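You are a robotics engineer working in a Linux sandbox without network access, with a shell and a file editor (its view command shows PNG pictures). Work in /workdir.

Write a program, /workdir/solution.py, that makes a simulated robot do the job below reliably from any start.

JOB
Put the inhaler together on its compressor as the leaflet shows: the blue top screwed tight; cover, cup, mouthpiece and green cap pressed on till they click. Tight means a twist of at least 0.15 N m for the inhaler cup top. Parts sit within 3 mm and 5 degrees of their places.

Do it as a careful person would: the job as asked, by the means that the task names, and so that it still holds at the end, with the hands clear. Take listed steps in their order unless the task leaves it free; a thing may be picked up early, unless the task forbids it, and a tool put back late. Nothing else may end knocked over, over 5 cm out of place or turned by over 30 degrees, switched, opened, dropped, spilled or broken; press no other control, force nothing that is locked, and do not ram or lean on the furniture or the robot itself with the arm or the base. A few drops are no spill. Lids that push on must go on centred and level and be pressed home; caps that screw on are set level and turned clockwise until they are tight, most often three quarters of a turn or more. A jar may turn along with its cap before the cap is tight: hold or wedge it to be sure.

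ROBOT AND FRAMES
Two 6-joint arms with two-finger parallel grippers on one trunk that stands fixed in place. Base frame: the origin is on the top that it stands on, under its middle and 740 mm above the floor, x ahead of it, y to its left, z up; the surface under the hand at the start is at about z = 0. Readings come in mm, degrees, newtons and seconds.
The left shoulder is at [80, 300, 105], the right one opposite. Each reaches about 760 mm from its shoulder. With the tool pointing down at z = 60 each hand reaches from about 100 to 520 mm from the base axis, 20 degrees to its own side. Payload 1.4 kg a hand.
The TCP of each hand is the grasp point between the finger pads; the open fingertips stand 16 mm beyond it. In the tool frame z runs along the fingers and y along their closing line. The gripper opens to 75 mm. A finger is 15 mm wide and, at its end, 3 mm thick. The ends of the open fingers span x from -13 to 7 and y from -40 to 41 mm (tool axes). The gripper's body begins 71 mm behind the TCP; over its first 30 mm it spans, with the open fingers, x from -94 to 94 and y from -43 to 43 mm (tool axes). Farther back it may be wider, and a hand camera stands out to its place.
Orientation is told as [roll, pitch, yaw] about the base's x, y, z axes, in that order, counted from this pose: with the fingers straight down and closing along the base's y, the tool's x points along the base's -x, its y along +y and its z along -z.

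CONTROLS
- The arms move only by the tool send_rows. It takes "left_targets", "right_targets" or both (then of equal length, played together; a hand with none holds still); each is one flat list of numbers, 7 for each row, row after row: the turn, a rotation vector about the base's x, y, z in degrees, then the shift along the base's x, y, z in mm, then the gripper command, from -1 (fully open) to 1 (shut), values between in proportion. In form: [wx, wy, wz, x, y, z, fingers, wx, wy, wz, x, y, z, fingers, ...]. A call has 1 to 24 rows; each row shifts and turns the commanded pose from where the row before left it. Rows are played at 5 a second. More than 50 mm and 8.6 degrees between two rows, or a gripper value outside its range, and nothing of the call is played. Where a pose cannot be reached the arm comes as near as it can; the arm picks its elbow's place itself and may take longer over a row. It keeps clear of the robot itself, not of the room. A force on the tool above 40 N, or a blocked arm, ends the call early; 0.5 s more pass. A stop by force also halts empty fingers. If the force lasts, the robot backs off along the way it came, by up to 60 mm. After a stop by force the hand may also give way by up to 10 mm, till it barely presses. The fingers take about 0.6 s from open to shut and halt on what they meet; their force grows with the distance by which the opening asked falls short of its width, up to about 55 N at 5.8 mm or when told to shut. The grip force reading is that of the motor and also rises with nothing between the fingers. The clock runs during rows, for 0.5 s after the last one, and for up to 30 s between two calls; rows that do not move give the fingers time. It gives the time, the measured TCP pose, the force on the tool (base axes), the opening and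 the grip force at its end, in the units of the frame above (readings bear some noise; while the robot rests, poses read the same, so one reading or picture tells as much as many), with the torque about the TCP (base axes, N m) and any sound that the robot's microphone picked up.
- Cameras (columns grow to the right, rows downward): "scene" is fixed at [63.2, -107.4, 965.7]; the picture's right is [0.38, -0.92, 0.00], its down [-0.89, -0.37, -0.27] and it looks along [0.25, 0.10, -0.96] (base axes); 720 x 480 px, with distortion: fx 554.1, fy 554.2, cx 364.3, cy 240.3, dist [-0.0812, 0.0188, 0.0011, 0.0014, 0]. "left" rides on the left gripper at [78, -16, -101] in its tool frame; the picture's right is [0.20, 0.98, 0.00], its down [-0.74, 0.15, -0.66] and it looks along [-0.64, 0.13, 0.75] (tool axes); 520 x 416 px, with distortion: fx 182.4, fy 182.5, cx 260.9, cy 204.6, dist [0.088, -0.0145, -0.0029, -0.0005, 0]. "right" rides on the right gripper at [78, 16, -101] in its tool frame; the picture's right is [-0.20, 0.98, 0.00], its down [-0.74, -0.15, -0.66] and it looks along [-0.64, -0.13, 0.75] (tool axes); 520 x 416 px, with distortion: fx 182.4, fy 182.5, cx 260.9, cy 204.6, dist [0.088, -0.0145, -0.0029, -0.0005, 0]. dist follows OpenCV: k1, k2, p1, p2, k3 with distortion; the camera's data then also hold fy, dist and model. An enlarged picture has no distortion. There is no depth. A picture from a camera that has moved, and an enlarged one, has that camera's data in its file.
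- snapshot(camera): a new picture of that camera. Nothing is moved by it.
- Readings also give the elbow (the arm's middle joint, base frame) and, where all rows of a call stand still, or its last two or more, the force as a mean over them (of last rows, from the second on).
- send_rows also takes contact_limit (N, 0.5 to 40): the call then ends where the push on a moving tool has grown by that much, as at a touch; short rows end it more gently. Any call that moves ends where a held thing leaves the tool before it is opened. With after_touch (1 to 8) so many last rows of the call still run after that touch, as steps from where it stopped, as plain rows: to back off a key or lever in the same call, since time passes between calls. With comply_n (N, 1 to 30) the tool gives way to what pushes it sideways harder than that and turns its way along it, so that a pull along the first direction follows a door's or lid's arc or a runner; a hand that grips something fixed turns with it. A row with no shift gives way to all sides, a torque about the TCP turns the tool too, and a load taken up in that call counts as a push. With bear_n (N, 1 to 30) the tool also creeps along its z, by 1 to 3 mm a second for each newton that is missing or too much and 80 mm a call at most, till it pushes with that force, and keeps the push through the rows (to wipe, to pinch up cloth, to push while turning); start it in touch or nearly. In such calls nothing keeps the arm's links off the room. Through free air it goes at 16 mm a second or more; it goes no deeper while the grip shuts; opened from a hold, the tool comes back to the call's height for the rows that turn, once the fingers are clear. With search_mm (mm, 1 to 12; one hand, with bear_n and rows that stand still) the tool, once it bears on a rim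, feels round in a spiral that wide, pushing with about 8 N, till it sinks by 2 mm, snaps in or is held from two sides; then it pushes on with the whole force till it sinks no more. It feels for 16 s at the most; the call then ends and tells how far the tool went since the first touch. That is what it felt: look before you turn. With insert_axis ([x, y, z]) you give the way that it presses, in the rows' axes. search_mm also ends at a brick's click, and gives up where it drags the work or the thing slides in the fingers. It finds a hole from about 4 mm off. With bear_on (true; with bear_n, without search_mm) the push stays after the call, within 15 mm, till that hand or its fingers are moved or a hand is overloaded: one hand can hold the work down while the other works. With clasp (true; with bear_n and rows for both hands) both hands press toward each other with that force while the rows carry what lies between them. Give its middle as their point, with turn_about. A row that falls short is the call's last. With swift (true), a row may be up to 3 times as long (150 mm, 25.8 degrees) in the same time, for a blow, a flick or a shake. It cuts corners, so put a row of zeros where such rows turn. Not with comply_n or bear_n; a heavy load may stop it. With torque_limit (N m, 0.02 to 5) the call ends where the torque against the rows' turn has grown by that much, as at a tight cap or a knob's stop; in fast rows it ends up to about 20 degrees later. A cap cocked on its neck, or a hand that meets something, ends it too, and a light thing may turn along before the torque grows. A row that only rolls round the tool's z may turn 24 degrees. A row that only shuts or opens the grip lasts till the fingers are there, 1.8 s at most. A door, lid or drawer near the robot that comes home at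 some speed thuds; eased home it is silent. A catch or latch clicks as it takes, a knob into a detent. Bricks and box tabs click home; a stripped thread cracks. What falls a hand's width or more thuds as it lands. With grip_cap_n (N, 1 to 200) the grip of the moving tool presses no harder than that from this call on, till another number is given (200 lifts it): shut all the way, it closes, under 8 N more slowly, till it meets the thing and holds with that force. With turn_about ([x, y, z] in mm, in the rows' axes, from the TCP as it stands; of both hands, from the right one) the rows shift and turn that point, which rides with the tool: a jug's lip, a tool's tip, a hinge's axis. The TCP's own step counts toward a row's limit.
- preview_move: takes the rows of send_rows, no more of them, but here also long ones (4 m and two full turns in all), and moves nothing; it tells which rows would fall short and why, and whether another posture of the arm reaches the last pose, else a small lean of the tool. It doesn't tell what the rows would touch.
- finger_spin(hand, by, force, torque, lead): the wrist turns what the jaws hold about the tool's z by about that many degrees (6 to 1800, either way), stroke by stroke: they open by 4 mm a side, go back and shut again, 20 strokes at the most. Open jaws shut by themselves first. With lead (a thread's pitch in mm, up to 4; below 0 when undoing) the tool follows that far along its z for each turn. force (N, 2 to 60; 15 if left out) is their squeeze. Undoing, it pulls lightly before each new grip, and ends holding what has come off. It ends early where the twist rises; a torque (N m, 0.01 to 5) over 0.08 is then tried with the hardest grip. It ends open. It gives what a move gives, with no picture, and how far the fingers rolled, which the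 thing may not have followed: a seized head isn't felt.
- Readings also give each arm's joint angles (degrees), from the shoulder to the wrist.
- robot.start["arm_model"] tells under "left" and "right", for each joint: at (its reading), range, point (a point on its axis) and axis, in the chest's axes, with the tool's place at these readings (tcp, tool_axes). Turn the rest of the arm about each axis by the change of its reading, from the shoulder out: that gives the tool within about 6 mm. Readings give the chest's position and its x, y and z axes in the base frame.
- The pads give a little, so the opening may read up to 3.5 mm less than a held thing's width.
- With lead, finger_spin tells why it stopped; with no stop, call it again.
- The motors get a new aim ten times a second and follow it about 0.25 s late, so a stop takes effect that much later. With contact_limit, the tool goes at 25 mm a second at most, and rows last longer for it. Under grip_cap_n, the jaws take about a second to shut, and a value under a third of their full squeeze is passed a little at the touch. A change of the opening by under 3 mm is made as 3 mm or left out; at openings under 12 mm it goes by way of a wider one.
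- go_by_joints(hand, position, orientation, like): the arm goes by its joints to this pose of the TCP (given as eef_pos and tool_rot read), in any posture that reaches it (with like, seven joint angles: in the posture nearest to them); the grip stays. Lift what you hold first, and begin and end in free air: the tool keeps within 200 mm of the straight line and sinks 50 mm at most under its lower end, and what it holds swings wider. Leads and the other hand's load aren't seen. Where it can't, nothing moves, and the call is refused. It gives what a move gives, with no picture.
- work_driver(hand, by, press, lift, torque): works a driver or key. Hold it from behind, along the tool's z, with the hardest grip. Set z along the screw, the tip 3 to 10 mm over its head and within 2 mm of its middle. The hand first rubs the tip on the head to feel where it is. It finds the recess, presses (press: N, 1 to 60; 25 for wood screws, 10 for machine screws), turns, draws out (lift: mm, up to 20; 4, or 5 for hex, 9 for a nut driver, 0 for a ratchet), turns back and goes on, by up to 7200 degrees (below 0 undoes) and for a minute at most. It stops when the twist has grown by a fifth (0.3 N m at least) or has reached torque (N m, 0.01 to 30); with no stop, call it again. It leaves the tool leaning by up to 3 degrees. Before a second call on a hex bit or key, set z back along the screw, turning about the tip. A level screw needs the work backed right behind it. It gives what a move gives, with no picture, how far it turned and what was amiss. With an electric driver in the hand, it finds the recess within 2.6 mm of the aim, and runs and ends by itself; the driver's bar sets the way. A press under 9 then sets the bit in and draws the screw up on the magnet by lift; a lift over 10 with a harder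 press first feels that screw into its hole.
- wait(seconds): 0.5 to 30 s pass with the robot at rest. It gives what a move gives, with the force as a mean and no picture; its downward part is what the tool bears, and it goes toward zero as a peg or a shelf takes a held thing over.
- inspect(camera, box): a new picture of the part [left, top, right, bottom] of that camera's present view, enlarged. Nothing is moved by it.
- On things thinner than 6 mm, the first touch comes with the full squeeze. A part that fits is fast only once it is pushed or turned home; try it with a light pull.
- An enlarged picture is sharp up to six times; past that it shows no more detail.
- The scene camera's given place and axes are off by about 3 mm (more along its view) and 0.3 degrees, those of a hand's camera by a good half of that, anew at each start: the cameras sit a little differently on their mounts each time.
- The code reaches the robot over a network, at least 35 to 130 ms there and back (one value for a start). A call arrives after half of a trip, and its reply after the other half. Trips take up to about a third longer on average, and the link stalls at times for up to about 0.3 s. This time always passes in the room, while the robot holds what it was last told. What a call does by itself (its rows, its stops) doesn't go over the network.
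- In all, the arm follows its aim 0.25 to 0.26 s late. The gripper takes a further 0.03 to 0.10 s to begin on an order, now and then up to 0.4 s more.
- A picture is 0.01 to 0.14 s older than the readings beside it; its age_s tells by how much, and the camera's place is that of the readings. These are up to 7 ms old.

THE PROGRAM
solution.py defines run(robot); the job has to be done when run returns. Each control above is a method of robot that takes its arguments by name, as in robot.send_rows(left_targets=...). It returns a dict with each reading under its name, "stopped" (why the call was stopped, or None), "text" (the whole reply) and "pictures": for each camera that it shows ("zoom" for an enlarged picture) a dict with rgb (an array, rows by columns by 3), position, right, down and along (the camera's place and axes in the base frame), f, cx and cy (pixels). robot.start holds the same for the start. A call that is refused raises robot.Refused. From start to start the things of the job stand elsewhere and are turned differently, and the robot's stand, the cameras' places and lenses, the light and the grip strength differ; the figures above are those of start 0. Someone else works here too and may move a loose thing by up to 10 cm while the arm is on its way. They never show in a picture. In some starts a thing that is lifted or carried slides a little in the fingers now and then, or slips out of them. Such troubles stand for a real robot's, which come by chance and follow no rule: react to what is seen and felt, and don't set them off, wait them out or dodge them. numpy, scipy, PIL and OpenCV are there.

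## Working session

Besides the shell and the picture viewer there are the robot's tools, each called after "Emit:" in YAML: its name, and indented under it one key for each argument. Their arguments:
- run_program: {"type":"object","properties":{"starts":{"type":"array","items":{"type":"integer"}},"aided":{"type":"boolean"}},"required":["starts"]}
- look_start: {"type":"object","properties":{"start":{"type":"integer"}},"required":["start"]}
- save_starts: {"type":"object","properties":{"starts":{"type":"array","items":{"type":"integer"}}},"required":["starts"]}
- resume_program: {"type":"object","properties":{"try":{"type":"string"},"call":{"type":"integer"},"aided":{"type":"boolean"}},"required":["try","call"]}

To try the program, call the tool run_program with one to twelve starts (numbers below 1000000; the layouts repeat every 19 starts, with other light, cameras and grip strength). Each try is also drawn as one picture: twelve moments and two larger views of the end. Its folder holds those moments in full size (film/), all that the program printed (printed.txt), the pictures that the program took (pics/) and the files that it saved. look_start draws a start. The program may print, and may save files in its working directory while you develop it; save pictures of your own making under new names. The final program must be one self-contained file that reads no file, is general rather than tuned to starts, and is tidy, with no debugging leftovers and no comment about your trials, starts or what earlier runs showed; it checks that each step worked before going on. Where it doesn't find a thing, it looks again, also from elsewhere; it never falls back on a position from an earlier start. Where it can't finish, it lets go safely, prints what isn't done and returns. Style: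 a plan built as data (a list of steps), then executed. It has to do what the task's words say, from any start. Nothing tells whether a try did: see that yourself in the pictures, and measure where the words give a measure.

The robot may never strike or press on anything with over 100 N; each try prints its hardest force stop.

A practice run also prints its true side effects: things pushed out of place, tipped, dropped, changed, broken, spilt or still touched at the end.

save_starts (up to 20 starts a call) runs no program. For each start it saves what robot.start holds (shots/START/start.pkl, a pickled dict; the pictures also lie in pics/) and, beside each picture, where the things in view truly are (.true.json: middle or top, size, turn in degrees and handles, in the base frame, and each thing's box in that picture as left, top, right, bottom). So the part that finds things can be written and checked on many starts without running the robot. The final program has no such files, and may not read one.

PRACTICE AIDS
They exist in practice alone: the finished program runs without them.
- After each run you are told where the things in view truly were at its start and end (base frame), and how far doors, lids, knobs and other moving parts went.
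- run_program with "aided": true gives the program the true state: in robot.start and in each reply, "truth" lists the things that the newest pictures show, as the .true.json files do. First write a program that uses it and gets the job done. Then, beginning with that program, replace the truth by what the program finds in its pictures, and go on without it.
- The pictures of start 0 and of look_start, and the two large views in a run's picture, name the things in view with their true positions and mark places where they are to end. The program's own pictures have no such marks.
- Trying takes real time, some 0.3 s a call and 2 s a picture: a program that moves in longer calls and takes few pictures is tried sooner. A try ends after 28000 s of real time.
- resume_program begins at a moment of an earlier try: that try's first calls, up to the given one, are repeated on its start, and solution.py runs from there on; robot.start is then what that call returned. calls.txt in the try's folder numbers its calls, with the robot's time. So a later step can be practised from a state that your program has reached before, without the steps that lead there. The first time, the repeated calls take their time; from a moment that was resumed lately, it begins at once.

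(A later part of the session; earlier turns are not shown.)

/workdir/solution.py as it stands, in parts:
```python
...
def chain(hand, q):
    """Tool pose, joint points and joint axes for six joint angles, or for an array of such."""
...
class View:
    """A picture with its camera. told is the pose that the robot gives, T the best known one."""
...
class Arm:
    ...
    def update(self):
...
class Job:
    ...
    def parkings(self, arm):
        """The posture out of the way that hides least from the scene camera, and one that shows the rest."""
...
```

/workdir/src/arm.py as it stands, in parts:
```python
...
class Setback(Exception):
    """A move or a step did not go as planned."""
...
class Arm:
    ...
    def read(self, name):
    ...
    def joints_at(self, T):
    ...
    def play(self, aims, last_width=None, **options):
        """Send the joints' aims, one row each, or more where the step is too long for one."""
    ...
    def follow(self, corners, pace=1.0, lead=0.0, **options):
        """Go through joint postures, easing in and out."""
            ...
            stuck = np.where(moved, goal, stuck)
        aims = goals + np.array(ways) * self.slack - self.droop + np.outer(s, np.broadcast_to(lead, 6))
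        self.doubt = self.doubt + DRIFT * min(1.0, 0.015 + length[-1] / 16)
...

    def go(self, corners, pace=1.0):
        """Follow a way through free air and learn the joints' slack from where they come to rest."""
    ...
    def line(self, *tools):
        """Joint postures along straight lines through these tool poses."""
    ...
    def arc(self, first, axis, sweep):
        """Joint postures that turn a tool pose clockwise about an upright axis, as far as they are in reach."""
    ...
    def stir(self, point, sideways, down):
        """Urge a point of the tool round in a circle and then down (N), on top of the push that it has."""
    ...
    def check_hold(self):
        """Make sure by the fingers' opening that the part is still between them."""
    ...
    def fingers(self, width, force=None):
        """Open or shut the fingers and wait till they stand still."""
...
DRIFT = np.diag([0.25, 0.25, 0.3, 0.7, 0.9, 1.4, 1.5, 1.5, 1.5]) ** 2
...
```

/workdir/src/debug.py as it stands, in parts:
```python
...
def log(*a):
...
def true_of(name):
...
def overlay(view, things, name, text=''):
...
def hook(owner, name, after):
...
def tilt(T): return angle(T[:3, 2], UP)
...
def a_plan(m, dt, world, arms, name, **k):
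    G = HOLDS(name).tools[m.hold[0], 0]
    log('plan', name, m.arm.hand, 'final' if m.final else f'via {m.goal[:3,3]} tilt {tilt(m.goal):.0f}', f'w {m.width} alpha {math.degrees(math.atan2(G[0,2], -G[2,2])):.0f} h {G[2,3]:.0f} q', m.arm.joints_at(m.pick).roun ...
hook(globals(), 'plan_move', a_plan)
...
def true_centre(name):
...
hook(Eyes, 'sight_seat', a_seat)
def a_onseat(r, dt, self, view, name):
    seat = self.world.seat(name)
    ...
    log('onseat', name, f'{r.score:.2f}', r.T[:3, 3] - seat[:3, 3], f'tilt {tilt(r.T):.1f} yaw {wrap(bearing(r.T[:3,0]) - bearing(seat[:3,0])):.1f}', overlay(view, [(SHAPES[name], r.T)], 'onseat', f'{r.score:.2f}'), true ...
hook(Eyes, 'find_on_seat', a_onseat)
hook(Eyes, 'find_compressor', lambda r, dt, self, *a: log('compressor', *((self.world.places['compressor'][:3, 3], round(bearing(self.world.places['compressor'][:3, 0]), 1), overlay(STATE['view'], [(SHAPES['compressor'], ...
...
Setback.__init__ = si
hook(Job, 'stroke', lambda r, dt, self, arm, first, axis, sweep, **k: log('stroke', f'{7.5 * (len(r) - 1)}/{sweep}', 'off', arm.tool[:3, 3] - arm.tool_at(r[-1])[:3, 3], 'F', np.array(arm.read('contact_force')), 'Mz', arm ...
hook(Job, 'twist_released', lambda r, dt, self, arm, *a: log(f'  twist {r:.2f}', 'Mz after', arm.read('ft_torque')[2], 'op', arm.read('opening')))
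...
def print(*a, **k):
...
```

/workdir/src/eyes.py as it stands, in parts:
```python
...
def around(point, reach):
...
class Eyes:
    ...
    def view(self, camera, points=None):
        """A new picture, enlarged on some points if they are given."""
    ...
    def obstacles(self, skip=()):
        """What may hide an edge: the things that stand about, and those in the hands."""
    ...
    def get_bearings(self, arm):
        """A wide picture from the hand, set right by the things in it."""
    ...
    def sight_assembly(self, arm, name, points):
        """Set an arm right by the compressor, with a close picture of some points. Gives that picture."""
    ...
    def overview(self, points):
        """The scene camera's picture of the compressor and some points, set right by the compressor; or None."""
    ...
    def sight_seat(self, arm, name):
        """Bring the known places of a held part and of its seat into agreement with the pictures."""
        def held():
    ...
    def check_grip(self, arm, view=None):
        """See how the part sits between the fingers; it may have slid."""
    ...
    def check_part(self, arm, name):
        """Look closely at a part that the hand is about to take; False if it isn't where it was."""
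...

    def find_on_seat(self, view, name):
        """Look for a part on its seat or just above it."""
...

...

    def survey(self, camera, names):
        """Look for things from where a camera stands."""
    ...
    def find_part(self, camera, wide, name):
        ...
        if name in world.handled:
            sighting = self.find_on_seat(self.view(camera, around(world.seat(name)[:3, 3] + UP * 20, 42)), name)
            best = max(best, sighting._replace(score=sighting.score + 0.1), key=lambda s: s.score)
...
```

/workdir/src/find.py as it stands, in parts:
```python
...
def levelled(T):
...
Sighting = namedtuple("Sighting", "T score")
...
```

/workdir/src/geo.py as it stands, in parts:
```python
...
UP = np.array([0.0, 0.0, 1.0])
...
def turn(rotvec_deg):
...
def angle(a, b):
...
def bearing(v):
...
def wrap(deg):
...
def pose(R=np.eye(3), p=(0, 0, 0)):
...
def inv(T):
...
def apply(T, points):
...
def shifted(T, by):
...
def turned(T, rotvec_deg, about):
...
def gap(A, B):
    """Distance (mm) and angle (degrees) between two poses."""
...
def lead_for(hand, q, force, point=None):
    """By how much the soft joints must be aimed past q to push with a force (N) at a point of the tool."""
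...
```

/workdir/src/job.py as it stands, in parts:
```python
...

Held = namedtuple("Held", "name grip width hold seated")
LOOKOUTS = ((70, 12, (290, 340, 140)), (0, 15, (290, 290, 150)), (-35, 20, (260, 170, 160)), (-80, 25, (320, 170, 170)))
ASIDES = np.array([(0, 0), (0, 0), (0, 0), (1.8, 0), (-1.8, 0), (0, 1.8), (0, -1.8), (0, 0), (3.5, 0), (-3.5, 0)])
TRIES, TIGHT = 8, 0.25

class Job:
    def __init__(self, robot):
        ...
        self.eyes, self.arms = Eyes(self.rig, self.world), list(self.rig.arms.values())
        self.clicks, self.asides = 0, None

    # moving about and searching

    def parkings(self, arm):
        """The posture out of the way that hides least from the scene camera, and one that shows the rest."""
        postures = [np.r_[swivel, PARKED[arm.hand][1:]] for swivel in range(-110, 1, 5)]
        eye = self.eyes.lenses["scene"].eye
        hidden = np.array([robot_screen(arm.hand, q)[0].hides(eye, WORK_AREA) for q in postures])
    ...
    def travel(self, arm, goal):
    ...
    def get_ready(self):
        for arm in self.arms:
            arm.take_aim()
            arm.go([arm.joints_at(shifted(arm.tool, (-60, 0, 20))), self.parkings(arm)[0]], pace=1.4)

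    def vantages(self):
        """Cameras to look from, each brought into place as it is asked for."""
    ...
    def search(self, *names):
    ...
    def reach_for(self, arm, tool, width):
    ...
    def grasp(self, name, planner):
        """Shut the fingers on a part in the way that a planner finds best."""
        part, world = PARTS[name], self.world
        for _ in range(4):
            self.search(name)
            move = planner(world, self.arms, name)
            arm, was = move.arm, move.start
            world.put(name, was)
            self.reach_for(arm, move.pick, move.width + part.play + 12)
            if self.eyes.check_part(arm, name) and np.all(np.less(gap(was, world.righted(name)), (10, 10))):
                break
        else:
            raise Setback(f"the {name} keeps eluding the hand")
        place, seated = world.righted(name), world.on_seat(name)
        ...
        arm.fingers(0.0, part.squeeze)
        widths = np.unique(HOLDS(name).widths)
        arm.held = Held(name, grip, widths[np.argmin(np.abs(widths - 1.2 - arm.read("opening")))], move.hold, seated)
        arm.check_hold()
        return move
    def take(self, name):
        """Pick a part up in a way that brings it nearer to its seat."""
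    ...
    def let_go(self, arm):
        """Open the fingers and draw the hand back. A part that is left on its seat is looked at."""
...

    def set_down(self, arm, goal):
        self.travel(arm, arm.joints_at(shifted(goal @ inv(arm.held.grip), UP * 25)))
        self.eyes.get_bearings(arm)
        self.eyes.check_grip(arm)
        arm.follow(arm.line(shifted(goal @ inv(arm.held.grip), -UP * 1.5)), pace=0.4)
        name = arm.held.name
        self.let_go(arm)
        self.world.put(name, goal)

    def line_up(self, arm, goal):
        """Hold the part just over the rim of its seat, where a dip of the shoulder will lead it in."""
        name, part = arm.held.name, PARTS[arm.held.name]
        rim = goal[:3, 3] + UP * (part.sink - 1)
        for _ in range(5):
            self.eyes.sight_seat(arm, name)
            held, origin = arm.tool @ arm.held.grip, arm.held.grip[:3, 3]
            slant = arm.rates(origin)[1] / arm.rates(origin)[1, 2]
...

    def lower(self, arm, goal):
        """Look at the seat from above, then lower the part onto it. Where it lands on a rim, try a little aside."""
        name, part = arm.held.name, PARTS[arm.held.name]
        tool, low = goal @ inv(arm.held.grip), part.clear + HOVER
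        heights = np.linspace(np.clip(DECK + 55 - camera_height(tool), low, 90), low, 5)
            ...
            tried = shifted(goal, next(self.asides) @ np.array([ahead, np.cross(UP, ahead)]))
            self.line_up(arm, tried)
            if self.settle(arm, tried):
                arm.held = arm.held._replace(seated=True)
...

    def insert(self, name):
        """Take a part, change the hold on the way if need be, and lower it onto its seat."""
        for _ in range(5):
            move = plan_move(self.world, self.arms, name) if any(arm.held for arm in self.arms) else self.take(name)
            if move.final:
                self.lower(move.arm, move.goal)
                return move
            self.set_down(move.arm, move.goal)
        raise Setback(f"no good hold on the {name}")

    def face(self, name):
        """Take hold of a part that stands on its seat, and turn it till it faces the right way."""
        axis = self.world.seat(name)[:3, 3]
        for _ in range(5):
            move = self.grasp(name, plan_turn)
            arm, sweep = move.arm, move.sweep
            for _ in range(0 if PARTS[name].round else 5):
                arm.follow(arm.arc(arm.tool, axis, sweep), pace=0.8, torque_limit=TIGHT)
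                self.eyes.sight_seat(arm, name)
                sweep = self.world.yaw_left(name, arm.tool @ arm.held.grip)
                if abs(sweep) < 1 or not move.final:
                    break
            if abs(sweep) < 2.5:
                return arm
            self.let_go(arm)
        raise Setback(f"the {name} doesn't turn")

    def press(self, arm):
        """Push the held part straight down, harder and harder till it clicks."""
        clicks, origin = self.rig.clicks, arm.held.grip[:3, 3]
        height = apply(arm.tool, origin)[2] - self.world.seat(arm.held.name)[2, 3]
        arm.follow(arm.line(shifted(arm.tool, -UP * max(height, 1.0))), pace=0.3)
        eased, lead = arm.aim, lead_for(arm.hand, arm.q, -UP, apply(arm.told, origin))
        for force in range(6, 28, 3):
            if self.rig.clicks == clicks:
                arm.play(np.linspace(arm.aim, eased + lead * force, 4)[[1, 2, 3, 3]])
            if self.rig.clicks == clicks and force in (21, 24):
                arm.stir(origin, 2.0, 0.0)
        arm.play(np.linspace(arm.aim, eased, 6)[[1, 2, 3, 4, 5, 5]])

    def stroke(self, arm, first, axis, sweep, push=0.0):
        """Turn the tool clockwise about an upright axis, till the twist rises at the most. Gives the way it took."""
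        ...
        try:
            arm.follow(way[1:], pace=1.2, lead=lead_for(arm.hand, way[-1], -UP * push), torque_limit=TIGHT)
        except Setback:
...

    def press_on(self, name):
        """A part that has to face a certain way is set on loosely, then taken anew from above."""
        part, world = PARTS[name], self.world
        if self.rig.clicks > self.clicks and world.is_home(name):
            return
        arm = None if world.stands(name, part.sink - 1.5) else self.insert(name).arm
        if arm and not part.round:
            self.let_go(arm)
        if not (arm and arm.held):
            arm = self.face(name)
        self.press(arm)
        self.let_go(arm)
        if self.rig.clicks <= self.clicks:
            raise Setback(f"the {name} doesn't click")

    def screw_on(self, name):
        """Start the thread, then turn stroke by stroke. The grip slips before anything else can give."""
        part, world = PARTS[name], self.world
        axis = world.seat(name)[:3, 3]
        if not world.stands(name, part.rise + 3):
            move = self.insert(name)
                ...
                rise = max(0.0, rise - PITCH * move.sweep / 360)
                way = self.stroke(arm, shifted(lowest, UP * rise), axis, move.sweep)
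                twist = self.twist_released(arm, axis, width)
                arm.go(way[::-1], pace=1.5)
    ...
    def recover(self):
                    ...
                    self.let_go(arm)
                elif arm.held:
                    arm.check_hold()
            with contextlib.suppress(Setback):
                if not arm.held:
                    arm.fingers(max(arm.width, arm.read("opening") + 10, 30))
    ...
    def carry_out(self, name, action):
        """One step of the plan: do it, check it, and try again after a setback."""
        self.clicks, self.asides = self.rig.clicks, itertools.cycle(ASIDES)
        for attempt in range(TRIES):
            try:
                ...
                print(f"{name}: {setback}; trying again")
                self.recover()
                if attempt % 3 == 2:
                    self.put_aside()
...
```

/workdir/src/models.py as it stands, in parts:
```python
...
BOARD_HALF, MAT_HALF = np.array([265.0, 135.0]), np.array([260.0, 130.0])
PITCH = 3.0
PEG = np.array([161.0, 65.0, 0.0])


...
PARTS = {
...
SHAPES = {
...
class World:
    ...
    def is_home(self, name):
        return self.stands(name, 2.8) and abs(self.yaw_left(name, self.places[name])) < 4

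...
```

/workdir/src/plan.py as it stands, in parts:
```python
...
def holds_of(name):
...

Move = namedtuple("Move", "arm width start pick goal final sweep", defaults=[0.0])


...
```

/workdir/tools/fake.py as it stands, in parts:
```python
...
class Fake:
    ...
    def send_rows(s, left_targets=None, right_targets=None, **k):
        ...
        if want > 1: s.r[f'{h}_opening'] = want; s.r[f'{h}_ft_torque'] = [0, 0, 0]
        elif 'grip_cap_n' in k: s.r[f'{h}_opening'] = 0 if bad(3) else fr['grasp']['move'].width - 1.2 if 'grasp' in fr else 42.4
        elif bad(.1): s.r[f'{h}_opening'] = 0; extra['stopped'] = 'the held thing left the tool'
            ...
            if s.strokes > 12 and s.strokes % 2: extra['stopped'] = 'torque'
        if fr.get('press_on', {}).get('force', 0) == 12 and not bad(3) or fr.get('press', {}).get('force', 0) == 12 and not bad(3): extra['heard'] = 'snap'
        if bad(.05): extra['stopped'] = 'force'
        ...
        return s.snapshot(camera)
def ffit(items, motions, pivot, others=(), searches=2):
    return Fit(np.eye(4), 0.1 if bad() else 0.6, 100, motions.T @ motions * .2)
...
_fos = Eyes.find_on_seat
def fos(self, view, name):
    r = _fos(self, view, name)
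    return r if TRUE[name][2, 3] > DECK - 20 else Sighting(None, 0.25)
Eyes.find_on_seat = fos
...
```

```bash
cd /workdir && cp -r src src_bak_ctx7 && python - <<'EOF'
import re
def sub(path, old, new, count=1):
    s = open(path).read()
    assert s.count(old) >= 1, (path, old)
    assert count != 1 or s.count(old) == 1, (path, old, s.count(old))
    open(path, 'w').write(s.replace(old, new))
J='src/job.py'; P='src/plan.py'; E='src/eyes.py'; A='src/arm.py'
sub(P, '''Move = namedtuple("Move", "arm width start pick goal final sweep", defaults=[0.0])
''', '''class Move(namedtuple("Move", "arm width start pick goal final sweep", defaults=[0.0])):
    """A part goes from start to goal, taken with the tool at pick. final: no further hold is needed."""

    def has_slid(self, far=7.0, wide=10.0):
        return np.any(np.greater(gap(self.arm.held.grip, inv(self.pick) @ self.start), (far, wide)))
''')
sub(J, 'Held = namedtuple("Held", "name grip width hold seated")', 'Held = namedtuple("Held", "name grip width seated")')
sub(J, 'TRIES, TIGHT = 8, 0.25', 'TRIES, TIGHT = 9, 0.25')
sub(J, '''        self.clicks, self.asides = 0, None

''', '''        self.clicks, self.asides = 0, None

    @property
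    def clicked(self):
        """Whether the part that is being fitted was heard to click."""
        return self.rig.clicks > self.clicks

''')
sub(J, '''        part, world = PARTS[name], self.world
        for _ in range(4):
            self.search(name)
            move = planner(world, self.arms, name)
            arm, was = move.arm, move.start
            world.put(name, was)
            self.reach_for(arm, move.pick, move.width + part.play + 12)
            if self.eyes.check_part(arm, name) and np.all(np.less(gap(was, world.righted(name)), (10, 10))):
                break
        else:
''', '''        part, world, missed = PARTS[name], self.world, None
        for _ in range(4):
            self.search(name)
            if missed and gap(missed.start, world.places[name])[0] < 25:
                world.shunned.append(missed.pick)
                missed.arm.doubt = missed.arm.doubt + 4 * DRIFT
            move = planner(world, self.arms, name)
            arm, was = move.arm, move.start
            world.put(name, was)
            self.reach_for(arm, move.pick, move.width + part.play + 12)
            missed = None if self.eyes.check_part(arm, name) else move
            if not missed and np.all(np.less(gap(was, world.righted(name)), (10, 10))):
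                break
        else:
''')
sub(J, '''        widths = np.unique(HOLDS(name).widths)
        arm.held = Held(name, grip, widths[np.argmin(np.abs(widths - 1.2 - arm.read("opening")))], move.hold, seated)
''', '''        widths = holds_of(name).widths
        arm.held = Held(name, grip, widths[np.argmin(np.abs(widths - 1.2 - arm.read("opening")))], seated)
''')
sub(J, '''    def set_down(self, arm, goal):
        self.travel(arm, arm.joints_at(shifted(goal @ inv(arm.held.grip), UP * 25)))
        self.eyes.get_bearings(arm)
        self.eyes.check_grip(arm)
        arm.follow(arm.line(shifted(goal @ inv(arm.held.grip), -UP * 1.5)), pace=0.4)
        name = arm.held.name
        self.let_go(arm)
        self.world.put(name, goal)

    def line_up(self, arm, goal):
        """Hold the part just over the rim of its seat, where a dip of the shoulder will lead it in."""
        name, part = arm.held.name, PARTS[arm.held.name]
        rim = goal[:3, 3] + UP * (part.sink - 1)
        for _ in range(5):
            self.eyes.sight_seat(arm, name)
''', '''    def set_down(self, move):
        arm, name = move.arm, move.arm.held.name
        self.travel(arm, arm.joints_at(shifted(move.goal @ inv(arm.held.grip), UP * 25)))
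        self.eyes.get_bearings(arm)
        self.eyes.check_grip(arm)
        if move.has_slid():
            raise Setback(f"the {name} has slid in the fingers")
        arm.follow(arm.line(shifted(move.goal @ inv(arm.held.grip), -UP * 1.5)), pace=0.4)
        self.let_go(arm)
        self.world.put(name, move.goal)

    def line_up(self, move, goal):
        """Hold the part just over the rim of its seat, where a dip of the shoulder will lead it in."""
        arm, name = move.arm, move.arm.held.name
        part = PARTS[name]
        rim = goal[:3, 3] + UP * (part.sink - 1)
        for _ in range(5):
            self.eyes.sight_seat(arm, name)
            if move.has_slid():
                raise Setback(f"the {name} has slid in the fingers")
''')
sub(J, '''    def lower(self, arm, goal):
        """Look at the seat from above, then lower the part onto it. Where it lands on a rim, try a little aside."""
        name, part = arm.held.name, PARTS[arm.held.name]
''', '''    def lower(self, move):
        """Look at the seat from above, then lower the part onto it. Where it lands on a rim, try a little aside."""
        arm, goal, name = move.arm, move.goal, move.arm.held.name
        part, self.clicks = PARTS[name], self.rig.clicks
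''')
sub(J, "            self.line_up(arm, tried)\n", "            self.line_up(move, tried)\n")
s = open(J).read()
a, b = s.index("    def insert(self, name):"), s.index("    def stroke(self")
s = s[:a] + '''    def insert(self, name):
        """Take a part, change the hold on the way if need be, and lower it onto its seat."""
        for _ in range(5):
            move = None if any(arm.held for arm in self.arms) else self.take(name)
            if not move or move.has_slid(3.0, 5.0):
                move = plan_move(self.world, self.arms, name)
            if move.final:
                self.lower(move)
                return move
            self.set_down(move)
        raise Setback(f"no good hold on the {name}")

    def face(self, arm, sweep, within):
        """Turn a held part clockwise on its seat, look, and make up for a small miss. Gives what is left to turn."""
        name = arm.held.name
        for _ in range(0 if PARTS[name].round else 4):
            if abs(sweep) > within:
                way = arm.arc(arm.tool, self.world.seat(name)[:3, 3], sweep)
                arm.follow(way, pace=0.8, lead=lead_for(arm.hand, way[-1], -UP * 3.0), torque_limit=TIGHT)
            self.eyes.check_seat(arm, name)
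            sweep = self.world.yaw_left(name, arm.tool @ arm.held.grip)
            if not within < abs(sweep) < 10:
                break
        return sweep

    def press(self, arm):
        """Push the held part straight down, harder and harder till it clicks."""
        name, origin = arm.held.name, arm.held.grip[:3, 3]
        start = apply(arm.tool, origin)
        arm.follow(arm.line(shifted(arm.tool, -UP * max(start[2] - self.world.seat(name)[2, 3], 1.0))), pace=0.3)
        eased, lead = arm.aim, lead_for(arm.hand, arm.q, -UP, apply(arm.told, origin))
        for force in range(6, 28, 3):
            if self.clicked or math.hypot(*(apply(arm.tool, origin) - start)[:2]) > 15:
                break
            arm.play(np.linspace(arm.aim, eased + lead * force, 4)[[1, 2, 3, 3]],
                     grip_cap_n=max(PARTS[name].squeeze, 1.5 * force))
            if force in (21, 24) and not self.clicked:
                arm.stir(origin, 2.0, 0.0)
        arm.play(np.linspace(arm.aim, eased, 6)[[1, 2, 3, 4, 5, 5]])
        if not self.clicked:
            raise Setback(f"the {name} doesn't click")

''' + s[b:]
a, b = s.index("    def press_on(self, name):"), s.index("    def screw_on(self")
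s = s[:a] + '''    def press_on(self, name):
        """A part that has to face a certain way is set on loosely, then taken anew from above and turned."""
        part, world = PARTS[name], self.world
        if not world.stands(name, part.sink - 1.5):
            arm = self.insert(name).arm
            if part.round:
                self.press(arm)
            self.let_go(arm)
        for _ in range(5):
            if self.clicked and world.is_home(name):
                return
            move = self.grasp(name, plan_turn)
            if abs(self.face(move.arm, move.sweep, 1.2)) < 10 and not self.clicked:
                self.press(move.arm)
                self.face(move.arm, 0.0, 2.5)
            self.let_go(move.arm)
        if not self.clicked:
            raise Setback(f"the {name} doesn't click")

''' + s[b:]
open(J, 'w').write(s)
sub(J, '''    def stroke(self, arm, first, axis, sweep, push=0.0):''', '''    def stroke(self, arm, first, axis, sweep, pace=1.2, push=0.0):''')
sub(J, "arm.follow(way[1:], pace=1.2, lead", "arm.follow(way[1:], pace, lead")
sub(J, "                way = self.stroke(arm, shifted(lowest, UP * rise), axis, move.sweep)\n", "                way = self.stroke(arm, shifted(lowest, UP * rise), axis, move.sweep, 1.2 if rise > 1.5 else 0.6)\n")
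sub(J, '''                elif arm.held:
                    arm.check_hold()
''', '''                elif arm.held:
                    arm.fingers(0.0, PARTS[arm.held.name].squeeze)
                    arm.check_hold()
''')
sub(J, '''        self.clicks, self.asides = self.rig.clicks, itertools.cycle(ASIDES)
''', '''        self.clicks, self.asides, self.world.shunned = self.rig.clicks, itertools.cycle(ASIDES), []
''')
sub(J, '''                self.recover()
                if attempt''', '''                self.world.shunned += [arm.tool for arm in self.arms]
                self.recover()
                if attempt''')
sub(J, '''        for arm in self.arms:
            with contextlib.suppress(Setback):
                if arm.held:
                    self.set_down(arm, plan_move(self.world, self.arms, arm.held.name, set_aside=True).goal)
''', '''        for arm in self.arms * 3:
            with contextlib.suppress(Setback):
                if arm.held:
                    self.set_down(plan_move(self.world, self.arms, arm.held.name, set_aside=True))
''')
sub(A, "np.outer(s, np.broadcast_to(lead, 6))", "np.outer(np.minimum(4 * s, 1), np.broadcast_to(lead, 6))")

s = open(E).read()
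a, b = s.index("    def find_on_seat(self"), s.index("    def survey(self")
s = s[:a] + '''    def find_on_seat(self, views, name, like=None):
        """Look for a part on its seat or just above it: first how high it stands, then which way it faces."""
        part, seat = PARTS[name], self.world.seat(name)
        like = seat if like is None else pose(levelled(like)[:3, :3], seat[:3, 3])
        motions = motions_of(np.diag([1.0, 1.0, 2.5]), list(np.eye(3)[:2] * 3.0) + ([] if part.round else [UP * 6.0]))

        def tried(T):
            result = fit([(view, part.shape, T, 1.0) for view in views], motions, T[:3, 3], self.obstacles(skip=(name,)))
            return result._replace(move=result.move @ T)

        def score(result):
            return result.support * min(1.0, result.count / 20) - 0.003 * max(0.0, result.move[2, 3] - seat[2, 3])

        best = max((tried(shifted(like, UP * rise)) for rise in np.arange(0, part.sink + 1, 5.0)), key=score)
        if not part.round:
            others = [tried(pose((like @ T)[:3, :3], best.move[:3, 3])) for T in TURNS[1:]]
            best = max([best] + others, key=lambda result: result.evidence + 2.0 * (gap(result.move, like)[1] < 12))
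        return Sighting(best.move if score(best) > 0.25 else None, score(best))

    def check_seat(self, arm, name):
        """Look how a part sits on the compressor, held or let go."""
        world, part = self.world, PARTS[name]
        points = apply(world.seat(name), part.points)
        points = np.vstack([points - UP * 12, points + UP * 12])
        views = [self.sight_assembly(arm, name, lambda: points)] + ([] if part.round else [self.overview(points)])
        like = arm.tool @ arm.held.grip if arm.held else world.places.get(name)
        T = self.find_on_seat(list(filter(None, views)), name, like).T
        if T is None:
            world.places.pop(name, None)
            raise Setback(f"the {name} isn't on its seat")
        if arm.held:
            arm.held = arm.held._replace(grip=inv(arm.tool) @ T)
        else:
            world.put(name, T)

''' + s[b:]
open(E, 'w').write(s)
sub(E, "self.find_on_seat(self.view(camera, around(world.seat(name)[:3, 3] + UP * 20, 42)), name)", "self.find_on_seat([self.view(camera, around(world.seat(name)[:3, 3] + UP * 20, 42))], name)")
EOF
grep -n "nearest_turn" src/*.py
```

```text
src/eyes.py:20:def nearest_turn(P, like):
src/eyes.py:154:        self.world.put(name, nearest_turn(found, T) if part.round else found)
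```

```bash
cd /workdir && python - <<'EOF'
def sub(path, old, new, count=1):
    s = open(path).read()
    assert s.count(old) >= 1, (path, old)
    assert count != 1 or s.count(old) == 1, (path, old, s.count(old))
    open(path, 'w').write(s.replace(old, new))
J='src/job.py'; P='src/plan.py'; E='src/eyes.py'; A='src/arm.py'; D='src/debug.py'; F='tools/fake.py'
sub(J, '''        name, origin = arm.held.name, arm.held.grip[:3, 3]
        start = apply(arm.tool, origin)
''', '''        name, origin, clicks = arm.held.name, arm.held.grip[:3, 3], self.rig.clicks
        start = apply(arm.tool, origin)
''')
sub(J, "            if self.clicked or math.hypot(", "            if self.rig.clicks > clicks or math.hypot(")
sub(J, "if force in (21, 24) and not self.clicked:", "if force in (21, 24) and self.rig.clicks == clicks:")
s = open(J).read()
a, b = s.index("    def press_on(self, name):"), s.index("    def screw_on(self")
s = s[:a] + '''    def press_on(self, name):
        """A part that has to face a certain way is set on loosely, then taken anew from above and turned."""
        part, world = PARTS[name], self.world
        if not (world.stands(name, part.sink - 1.5) or self.clicked and world.on_seat(name)):
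            arm = self.insert(name).arm
            if part.round and not self.clicked:
                self.press(arm)
            self.let_go(arm)
        for _ in range(5):
            if self.clicked and world.is_home(name):
                return
            if self.clicked and not world.stands(name, part.sink):
                world.doubted.add(name)
            down = self.clicked and world.stands(name, SEATED)
            move = self.grasp(name, plan_turn)
            if abs(self.face(move.arm, move.sweep, 1.2)) < 10 and not down:
                self.press(move.arm)
                self.face(move.arm, 0.0, 2.5)
            self.let_go(move.arm)
        if not self.clicked:
            raise Setback(f"the {name} doesn't click")

''' + s[b:]
open(J, 'w').write(s)
sub('src/models.py', "self.stands(name, 2.8)", "self.stands(name, SEATED)")
sub('src/models.py', "PITCH = 3.0\n", "PITCH = 3.0\nSEATED = 2.8  # a part that is seen no higher over its seat is down\n")
# debug
sub(D, "    G = HOLDS(name).tools[m.hold[0], 0]\n", "    G = inv(m.start) @ m.pick\n", 2)
s = open(D).read()
s = s.replace("math.degrees(math.atan2(G[0,2], -G[2,2]))", "angle(G[:3,2], -UP)")
a, b = s.index("def a_onseat("), s.index("hook(Eyes, 'find_on_seat'")
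s = s[:a] + '''def a_onseat(r, dt, self, views, name, like=None):
    seat = self.world.seat(name); o, c, tp = true_centre(name), true_centre('compressor'), true_centre('top')
    more = f" trueyaw {wrap(o['yaw'] - c['yaw']):.1f} topyaw {wrap(tp['yaw'] - c['yaw']) if tp else 0:.1f}" if o and c and name == 'mouthpiece' else ''
    if r.T is None: return log('onseat', name, 'none', *[overlay(v, [(SHAPES[name], seat)], 'onseat') for v in views], true_of(name) or '')
    log('onseat', name, f'{r.score:.2f}', r.T[:3, 3] - seat[:3, 3], f'tilt {tilt(r.T):.1f} yaw {wrap(bearing(r.T[:3,0]) - bearing(seat[:3,0])):.1f}', f'{dt:.0f}s', *[overlay(v, [(SHAPES[name], r.T)], 'onseat', f'{r.score:.2f}') for v in views], true_of(name) or '', more)
''' + s[b:]
open(D, 'w').write(s)
sub(D, "lambda r, dt, self, arm, first, axis, sweep, **k: log('stroke'", "lambda r, dt, self, arm, first, axis, sweep, *a, **k: log('stroke'")
sub(F, "def ffit(items, motions, pivot, others=(), searches=2):", "def ffit(items, motions, pivot, others=(), searches=2, start=0):")
sub(F, "def fos(self, view, name):\n    r = _fos(self, view, name)", "def fos(self, *a):\n    name = a[1]; r = _fos(self, *a)")
sub(F, "return r if TRUE[name][2, 3] > DECK - 20 else", "return r if TRUE[name][2, 3] > DECK - 20 or any(x.held for x in self.rig.arms.values()) else")
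sub(F, "fr['grasp']['move'].width - 1.2 if 'grasp' in fr else 42.4", "fr['grasp']['move'].width - 1.2 if 'grasp' in fr else s.r[f'{h}_opening'] if 'press' in fr or 'recover' in fr else 42.4")
sub(F, "0 if bad(3) else fr['grasp']", "0 if bad(3) and 'press' not in fr else fr['grasp']")
EOF
for r in runs/022_start*; do n=${r##*start}; l=$((n%19)); [ -f worlds/$l.pkl ] || cp $r/world.pkl worlds/$l.pkl; done; ls worlds; ./build.sh debug; (python tools/fake.py 0 > /tmp/f0.txt 2>&1 &  python tools/fake.py 3 > /tmp/f3.txt 2>&1; wait); cat /tmp/f0.txt /tmp/f3.txt; grep -E "plan|turn|SETBACK|DONE|Error|Trace" /tmp/fake0/log.txt /tmp/fake3/log.txt | cut -c1-210
```

```text
0.pkl
1.pkl
10.pkl
11.pkl
12.pkl
2.pkl
3.pkl
4.pkl
5.pkl
7.pkl
8.pkl
9.pkl
2300 solution.py
Stopped: the cover could not be fitted.
Not fitted: cover, cup, cone, top, mouthpiece, cap
layout 0: 285 s, 162 calls, real 46 s
The inhaler is put together.
layout 3: 440 s, 202 calls, real 57 s
/tmp/fake0/log.txt:[  10.6] plan filter left via [267.8  27.8  17.3] tilt 90 w 18.6 alpha 80 h 10 q [ 56  22 105  59  82  55] [ 66  25  99  60  99 -69] 24.7s
/tmp/fake0/log.txt:[  38.5] plan filter left final w 18.6 alpha 70 h 23 q [ 71  31  94  64 108 -62] [ 46  13 125 -28  90   0] 3.0s
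/tmp/fake0/log.txt:[  67.4] DONE filter real 29
/tmp/fake0/log.txt:[  67.4] plan cover left final w 37.0 alpha 30 h 22 q [ 41 -10 137  25 102  23] [ 49  39  61  55 106  29] 3.4s
/tmp/fake0/log.txt:[  93.3] SETBACK the cover doesn't click
/tmp/fake0/log.txt:[ 101.0] turn cover left True sweep 0 w 37.0 alpha 30 h 22 q [ 43  39  61  55  74 -29] [ 43  39  61  55  74 -29] 1.1s
/tmp/fake0/log.txt:[ 113.7] SETBACK the cover doesn't click
/tmp/fake0/log.txt:[ 121.4] turn cover left True sweep 0 w 37.0 alpha 30 h 24 q [  60   42   63   65  119 -109] [  60   42   63   65  119 -109] 1.2s
/tmp/fake0/log.txt:[ 136.6] SETBACK the cover doesn't click
/tmp/fake0/log.txt:[ 142.2] turn cover left True sweep 0 w 37.0 alpha 40 h 22 q [ 38  44  54  65  53 -62] [ 38  44  54  65  53 -62] 0.9s
/tmp/fake0/log.txt:[ 156.8] SETBACK the cover doesn't click
/tmp/fake0/log.txt:[ 164.5] turn cover left True sweep 0 w 37.0 alpha 40 h 22 q [ 54  44  53  65 127  63] [ 54  44  53  65 127  63] 0.8s
/tmp/fake0/log.txt:[ 180.5] SETBACK the cover doesn't click
/tmp/fake0/log.txt:[ 188.2] turn cover left True sweep 0 w 37.0 alpha 20 h 20 q [ 35  45  55  73  71 111] [ 35  45  55  73  71 111] 0.9s
/tmp/fake0/log.txt:[ 201.9] SETBACK the cover doesn't click
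/tmp/fake0/log.txt:[ 206.4] SETBACK out of the left arm's reach
/tmp/fake0/log.txt:[ 207.5] turn cover left True sweep 0 w 37.0 alpha 30 h 22 q [46 35 67 48 90  0] [46 35 67 48 90  0] 2.5s
/tmp/fake0/log.txt:[ 223.5] SETBACK the cover doesn't click
/tmp/fake0/log.txt:[ 231.2] turn cover left True sweep 0 w 37.0 alpha 30 h 24 q [  60   42   63   65  119 -109] [  60   42   63   65  119 -109] 2.5s
/tmp/fake0/log.txt:[ 247.2] SETBACK the cover doesn't click
/tmp/fake0/log.txt:[ 252.8] turn cover left True sweep 0 w 37.0 alpha 40 h 22 q [ 38  44  54  65  53 -62] [ 38  44  54  65  53 -62] 1.7s
/tmp/fake0/log.txt:[ 267.4] SETBACK the cover doesn't click
/tmp/fake0/log.txt:[ 275.1] SETBACK the cover could not be fitted
/tmp/fake3/log.txt:[   9.4] plan filter left final w 18.6 alpha 20 h 28 q [ 28   6 125  55  71  72] [  64   30   77   69  110 -102] 9.5s
/tmp/fake3/log.txt:[  43.1] DONE filter real 10
/tmp/fake3/log.txt:[  43.1] plan cover left final w 37.0 alpha 30 h 24 q [ 75  40  72  51 116  57] [ 56  26  79  57 115  52] 4.0s
/tmp/fake3/log.txt:[  73.3] SETBACK the cover doesn't click
/tmp/fake3/log.txt:[  78.9] turn cover left True sweep 0 w 37.0 alpha 20 h 24 q [51 29 74 57 92  6] [51 29 74 57 92  6] 1.4s
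/tmp/fake3/log.txt:[  95.7] DONE cover real 16
/tmp/fake3/log.txt:[  95.7] plan cup right final w 37.8 alpha 50 h 26 q [ 49 -12 144  17  60 -62] [  3   7 125  45  40  94] 1.7s
/tmp/fake3/log.txt:[ 146.7] DONE cup real 19
/tmp/fake3/log.txt:[ 146.7] plan cone right final w 12.0 alpha 20 h 49 q [22 37 76 64 70 97] [ 15   2 105  68  71 106] 1.6s
/tmp/fake3/log.txt:[ 170.6] DONE cone real 21
/tmp/fake3/log.txt:[ 170.6] plan top right final w 22.7 alpha 40 h 44 q [  1   7 119  24 117  39] [ 24 -11 112  45  68 -30] 8.4s
/tmp/fake3/log.txt:[ 207.1] turn top right False sweep 150 w 43.6 alpha 20 h -0 q [ 27  10  96  71  70 -77] [ 36  10  95  72 110  80] 4.4s
/tmp/fake3/log.txt:[ 292.1] SETBACK the right arm stopped: torque
/tmp/fake3/log.txt:[ 307.5] DONE top real 35
/tmp/fake3/log.txt:[ 307.5] plan mouthpiece right via [353.8 106.2  22.4] tilt 90 w 28.9 alpha 100 h 1 q [ -3  27  92  55  78 -25] [ 53  44  64  62 101  98] 16.6s
/tmp/fake3/log.txt:[ 332.1] plan mouthpiece right final w 28.9 alpha 60 h 12 q [ 48  43  69  57  61 -87] [  0   6 120  54  30  90] 1.0s
/tmp/fake3/log.txt:[ 371.9] turn mouthpiece right True sweep -15 w 28.9 alpha 20 h 26 q [ 33   6  89  69 101  31] [32  5 90 66 96 16] 1.1s
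/tmp/fake3/log.txt:[ 397.2] DONE mouthpiece real 56
/tmp/fake3/log.txt:[ 397.2] plan cap right final w 28.8 alpha 30 h 18 q [ 78  36  83  44  65 -53] [ 37  -2  91  65 107  33] 1.4s
/tmp/fake3/log.txt:[ 435.1] DONE cap real 57
```

```bash
cd /workdir && grep -hE "push (6|9|12|15|18|21|24|27) " runs/022_start*/log.txt | python -c "
import sys,re,numpy as np
rows=[]
for l in sys.stdin:
    m=re.search(r'push (\d+) \[([^\]]*)\]',l); v=np.array(m.group(2).split(),float); rows.append((int(m.group(1)),np.hypot(*v[:2]),v[2]))
r=np.array(rows)
for f in range(6,28,3):
    s=r[r[:,0]==f]
    if len(s): print(f,len(s),np.percentile(s[:,1],[50,90,100]).round(1),np.percentile(s[:,2],[0,50,100]).round(1))
"; sed -i "s/if fr.get('press_on', {}).get('force', 0) == 12 and not bad(3) or fr.get('press', {}).get('force', 0) == 12 and not bad(3)/if fr.get('press', {}).get('force', 0) == 6 and not bad(3)/" tools/fake.py; grep -n "snap" tools/fake.py
```

```text
6 21 [0.8 1.5 1.8] [-2.  -0.3  5. ]
9 21 [1.  2.1 2.7] [-2.9 -0.9  4.5]
12 21 [1.6 2.4 3.6] [-5.6 -2.   3.4]
15 21 [2.1 3.4 3.9] [-7.4 -3.3  2.6]
18 14 [2.7 4.4 5.7] [-14.4  -4.9   0.2]
21 5 [3.5 6.6 7.2] [-15.4  -7.7  -4.2]
24 2 [7.9 8.8 9. ] [-17.9 -16.3 -14.7]
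27 21 [0.7 2.  8. ] [-22.1  -0.5   1. ]
34:        if fr.get('press', {}).get('force', 0) == 6 and not bad(3): extra['heard'] = 'snap'
37:    def snapshot(s, camera, box=None):
44:        return s.snapshot(camera)
```

```bash
cd /workdir && (for l in 0 4 7; do python tools/fake.py $l 2>&1 | tail -3; done > /tmp/fa.txt &  for l in 11 12 5; do python tools/fake.py $l 0.06 $l 2>&1 | tail -3; done > /tmp/fb.txt; wait); cat /tmp/fa.txt /tmp/fb.txt; grep -E "SETBACK|Error|Trace" /tmp/fake{0,4,7,11,12,5}/log.txt | cut -c1-120
```

```text
The inhaler is put together.
layout 0: 419 s, 200 calls, real 85 s
The inhaler is put together.
layout 4: 464 s, 206 calls, real 76 s
The inhaler is put together.
layout 7: 520 s, 237 calls, real 78 s
  self.travel(arm, postures[np.argmax(np.minimum(joint_room(postures), 3.0))])
The inhaler is put together.
layout 11: 576 s, 268 calls, real 119 s
The inhaler is put together.
layout 12: 622 s, 296 calls, real 80 s
The inhaler is put together.
layout 5: 487 s, 235 calls, real 53 s
/tmp/fake0/log.txt:[ 313.4] SETBACK the left arm stopped: torque
/tmp/fake4/log.txt:[ 321.0] SETBACK the left arm stopped: torque
/tmp/fake7/log.txt:[ 329.9] SETBACK the left arm stopped: torque
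/tmp/fake11/log.txt:[  96.4] SETBACK the cup isn't in the hand
/tmp/fake11/log.txt:[ 182.8] SETBACK the cone isn't in the hand
/tmp/fake11/log.txt:[ 296.5] SETBACK the left arm stopped: force
/tmp/fake11/log.txt:[ 367.3] SETBACK the left arm stopped: torque
/tmp/fake11/log.txt:[ 441.3] SETBACK the compressor isn't where it was
/tmp/fake11/log.txt:[ 444.2] SETBACK the mouthpiece isn't in the hand
/tmp/fake11/log.txt:[ 476.7] SETBACK the left arm stopped: force
/tmp/fake11/log.txt:[ 508.0] SETBACK the mouthpiece isn't in the hand
/tmp/fake12/log.txt:[  77.6] SETBACK the cover doesn't click
/tmp/fake12/log.txt:[  93.3] SETBACK the cover isn't in the hand
/tmp/fake12/log.txt:[ 113.0] SETBACK the compressor isn't where it was
/tmp/fake12/log.txt:[ 187.1] SETBACK the cup doesn't click
/tmp/fake12/log.txt:[ 206.7] SETBACK the cup isn't in the hand
/tmp/fake12/log.txt:[ 401.4] SETBACK the left arm stopped: torque
/tmp/fake12/log.txt:[ 466.4] SETBACK the compressor isn't where it was
/tmp/fake12/log.txt:[ 543.9] SETBACK the cap isn't in the hand
/tmp/fake12/log.txt:[ 566.6] SETBACK the cap isn't in the hand
/tmp/fake5/log.txt:[  55.4] SETBACK the cover isn't in the hand
/tmp/fake5/log.txt:[ 212.6] SETBACK the left arm stopped: force
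/tmp/fake5/log.txt:[ 300.1] SETBACK the left arm stopped: torque
/tmp/fake5/log.txt:[ 393.5] SETBACK the mouthpiece doesn't click
```

```bash
cd /workdir && grep -nE "wide|recognise|plan" runs/022_start31/log.txt | head -14 | cut -c1-220; ls runs/022_start31/pics | head -50 | tr '\n' ' '; head -40 runs/022_start31/calls.txt | cut -c1-100
```

```text
2:[  12.2]  recognise cone 0.76 [362.  123.1  30.8] tilt 0 dir -164 1.3s ov002 cone true [362.0, 125.0, 31.0] yaw 47.0 tilt 0 z [8.0, 54.0]
3:[  12.2]  recognise cap 0.80 [216.6 280.9   9.4] tilt 24 dir 91 0.8s ov003 cap true [216.0, 283.0, 12.0] yaw 136.0 tilt 23 z [-2.0, 26.0]
4:[  12.2]  recognise top 0.67 [ 335.6 -232.7   29.2] tilt 0 dir 89 1.8s ov004 top true [335.0, -232.0, 29.0] yaw -36.0 tilt 0 z [8.0, 50.0]
5:[  12.2]  recognise filter 0.79 [174.3 113.    9.1] tilt 90 dir 2 0.8s ov005 filter true [174.0, 116.0, 9.0] yaw 92.0 tilt 90 z [-2.0, 20.0]
6:[  12.2]  recognise mouthpiece 0.24 [269.7 169.8  22.4] tilt 90 dir 133 3.8s ov006 mouthpiece true [427.0, -171.0, 20.0] yaw -130.0 tilt 90 z [2.0, 38.0]
7:[  12.2]  recognise mouthpiece 0.27 [15.1 -0.9 14.4] tilt 90 dir 91 3.8s ov007 mouthpiece true [427.0, -171.0, 20.0] yaw -130.0 tilt 90 z [2.0, 38.0]
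8:[  12.2]  recognise mouthpiece 0.81 [ 439.2 -158.1   22.2] tilt 90 dir 140 3.4s ov008 mouthpiece true [427.0, -171.0, 20.0] yaw -130.0 tilt 90 z [2.0, 38.0]
9:[  12.2]  recognise cover 0.35 [ 80.1 212.2  18.5] tilt 90 dir 180 0.9s ov009 cover true [263.0, 172.0, 21.0] yaw 176.0 tilt 0 z [8.0, 34.0]
10:[  12.2]  recognise cover 0.32 [  39.6 -217.4   18.4] tilt 90 dir -1 1.1s ov010 cover true [263.0, 172.0, 21.0] yaw 176.0 tilt 0 z [8.0, 34.0]
11:[  12.2]  recognise cover 0.81 [263.  169.6  20.7] tilt 0 dir 142 1.1s ov011 cover true [263.0, 172.0, 21.0] yaw 176.0 tilt 0 z [8.0, 34.0]
12:[  12.2]  recognise cup 0.72 [244.3  92.9  26.6] tilt 90 dir 180 1.0s ov012 cup true [244.0, 95.0, 27.0] yaw -170.0 tilt 90 z [8.0, 46.0]
13:[  12.2] plan filter left final w 18.6 alpha 70 h 23 q [ 89 -10 144  46 110 -89] [ 59  14 121 -21 125  15] 2.5s
14:[  40.4]   wide l ok sup 0.76 n 52 [21.1  1.7  9. ] [ 1.4 -4.2 -2.1] err [ 0.5  0.  -0.  -0.8 -4.2  2.6 -5.6 -0.3 -0.6] ov013
15:[  40.4]  recognise filter 0.50 [176.7 131.5   9.4] tilt 90 dir 3 0.3s ov014 filter true [174.0, 116.0, 9.0] yaw 92.0 tilt 90 z [-2.0, 20.0]
000_left.json 000_left.png 000_right.json 000_right.png 000_scene.json 000_scene.png 007_scene.json 007_scene.png 008_zoom.json 008_zoom.png 009_zoom.json 009_zoom.png 010_zoom.json 010_zoom.png 011_zoom.json 011_zoom.png 012_zoom.json 012_zoom.png 013_zoom.json 013_zoom.png 015_zoom.json 015_zoom.png 016_zoom.json 016_zoom.png 017_zoom.json 017_zoom.png 018_zoom.json 018_zoom.png 020_zoom.json 020_zoom.png 021_zoom.json 021_zoom.png 028_left.json 028_left.png 029_zoom.json 029_zoom.png 033_left.json 033_left.png 034_zoom.json 034_zoom.png 041_scene.json 041_scene.png 042_zoom.json 042_zoom.png 049_left.json 049_left.png 050_zoom.json 050_zoom.png 057_scene.json 057_scene.png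 1 1.0 s go_by_joints
2 6.2 s send_rows
3 7.0 s go_by_joints
4 12.2 s send_rows
5 12.4 s snapshot
6 13.5 s inspect
7 14.4 s inspect
8 15.1 s inspect
9 16.0 s inspect
10 17.1 s inspect
11 17.9 s inspect
12 19.3 s inspect
13 20.8 s inspect
14 22.4 s inspect
15 23.1 s inspect
16 23.7 s inspect
17 24.6 s inspect
18 32.3 s send_rows
19 37.7 s send_rows
20 39.5 s send_rows
21 40.4 s go_by_joints
22 40.5 s snapshot
23 40.8 s inspect
24 44.0 s send_rows
25 44.9 s go_by_joints
26 45.0 s snapshot
27 45.3 s inspect
28 51.2 s send_rows
29 56.6 s send_rows
30 58.6 s send_rows
31 59.4 s go_by_joints
32 59.5 s snapshot
33 59.8 s inspect
34 67.0 s send_rows
35 72.4 s send_rows
36 74.4 s send_rows
37 75.2 s go_by_joints
38 75.3 s snapshot
39 75.6 s inspect
40 81.4 s send_rows
```

```bash
cd /workdir && python tools/fake.py 11 0.06 11 2>&1 | tail -12; cat tools/t16.py | head -40
```

```text
solution.py:856: UserWarning: Gimbal lock detected. Setting third angle to zero since it is not possible to uniquely determine all angles.
  reply = getattr(self.robot, control)(**arguments)
solution.py:1934: UserWarning: Gimbal lock detected. Setting third angle to zero since it is not possible to uniquely determine all angles.
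  self.travel(arm, postures[np.argmax(np.minimum(joint_room(postures), 3.0))])
The inhaler is put together.
layout 11: 576 s, 268 calls, real 50 s
__name__='x'
exec(open('tools/t13.py').read())
s=7;n='filter'
W=World(); W.places.update(pickle.load(open(f'worlds/{s}.pkl','rb'))); rig=fake_rig(s); P=W.places[n]; print(P[:3].round(1), W.places['cover'][:3,3], W.inside_board(P[:3,3]))
H=HOLDS(n); T=(P@H.tools); w=np.broadcast_to(H.widths[:,None],T.shape[:2]); ok=(T[...,2,2]<0)&(abs(T[...,2,1])<.45)&np.isfinite(H.costs); T=T[ok]; w=w[ok]
for a in rig.arms.values():
    q=a.joints_at(T); sp=np.min([joint_room(q),joint_room(a.joints_at(backed(T,42)))+2,joint_room(a.joints_at(shifted(T,UP*25)))+2],0); k=sp>0
    tips,rest=clearance(W,a,q[k],w[k]+14,(n,)); o=np.argsort(-np.minimum(np.minimum(tips+3,rest-2),sp[k]))[:5]
    for i in o: print(a.hand,q[k][i].round(),w[k][i],f'{sp[k][i]:.1f} {tips[i]:.1f} {rest[i]:.1f}',T[k][i][:3,2])
```

```bash
cd /workdir && cat > tools/t17.py <<'EOF'
"""offline: first wide picture of run 022/31 through get_bearings"""
import json, pickle, os, numpy as np, cv2
src = open('/workdir/solution.py').read(); os.makedirs('/tmp/t17', exist_ok=True); os.chdir('/tmp/t17')
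G = {'__name__': 'x'}; exec(compile(src, 'solution.py', 'exec'), G); globals().update({k: v for k, v in G.items() if k not in ('print', '__name__', 'time')})
D = '/workdir/runs/022_start31/'
def pic(n):
    j = json.load(open(D + f'pics/{n}.json')); j['rgb'] = cv2.imread(D + f'pics/{n}.png')[..., ::-1].copy(); return j
class R:
    start = pickle.load(open('/workdir/shots/12/start.pkl', 'rb'))
    def snapshot(s, camera): return {'pictures': {camera: pic('028_left')}}
R.start['pictures'] = {c: pic('000_' + c) for c in ('scene', 'left', 'right')}
job = Job(R()); job.world.places.update(pickle.load(open(D + 'world.pkl', 'rb')))
arm = job.rig.arms['left']; job.rig.arms['right'].told = chain('right', job.parkings(job.rig.arms['right'])[0])[0]
arm.told = View(pic('028_left')).told @ inv(job.eyes.mounts['left']); job.rig.readings['left_opening'] = 44
arm.doubt = arm.doubt + 2 * DRIFT
job.eyes.get_bearings(arm); print(open('log.txt').read()); print(arm.error)
EOF
python tools/t17.py; sed -n 14,22p runs/022_start31/log.txt | cut -c1-200; ls /tmp/t17
```

```text
[   0.0]   wide l ok sup 0.76 n 52 [20.6  1.7  9.9] [ 1.4 -4.8 -2.1] err [ 1.1 -0.4 -1.2 -2.3 -3.9  2.4 -6.9 -1.6  1.3] ov001

[ 1.1 -0.4 -1.2 -2.3 -3.9  2.4 -6.9 -1.6  1.3]
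[  40.4]   wide l ok sup 0.76 n 52 [21.1  1.7  9. ] [ 1.4 -4.2 -2.1] err [ 0.5  0.  -0.  -0.8 -4.2  2.6 -5.6 -0.3 -0.6] ov013
[  40.4]  recognise filter 0.50 [176.7 131.5   9.4] tilt 90 dir 3 0.3s ov014 filter true [174.0, 116.0, 9.0] yaw 92.0 tilt 90 z [-2.0, 20.0]
[  40.4] plan filter left final w 18.6 alpha 70 h 23 q [ 85 -15 148  47 114 -94] [ 52  12 126 -26 110   3] 1.1s
[  44.9]   wide l ok sup 0.66 n 78 [ 0.8  0.6 -1.4] [ 0.2 -0.   0.4] err [ 0.6 -0.1 -0.1 -0.8 -4.2  2.3 -5.8  0.7 -0.1] ov015
[  44.9]  recognise filter 0.34 [176.3 132.3   9.4] tilt 89 dir -177 0.9s ov016 filter true [174.0, 116.0, 9.0] yaw 92.0 tilt 90 z [-2.0, 20.0]
[  59.4]  recognise filter 0.78 [174.3 113.    9.1] tilt 90 dir -178 0.9s ov017 filter true [174.0, 116.0, 9.0] yaw 92.0 tilt 90 z [-2.0, 20.0]
[  59.4] plan filter left final w 18.6 alpha 70 h 23 q [ 86 -10 145  46 114 -93] [ 52  12 126 -26 110   4] 1.2s
[  75.2]   wide l ok sup 0.71 n 69 [ 0.  -0.6  2.1] [ 0.1 -0.2 -0.1] err [ 0.6 -0.1  0.  -1.1 -4.4  2.4 -5.4  1.2 -0.9] ov018
[  75.2]  recognise filter 0.40 [176.4 130.2   9.1] tilt 90 dir -177 0.4s ov019 filter true [174.0, 116.0, 9.0] yaw 92.0 tilt 90 z [-2.0, 20.0]
log.txt
ov001.jpg
trace.txt
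```

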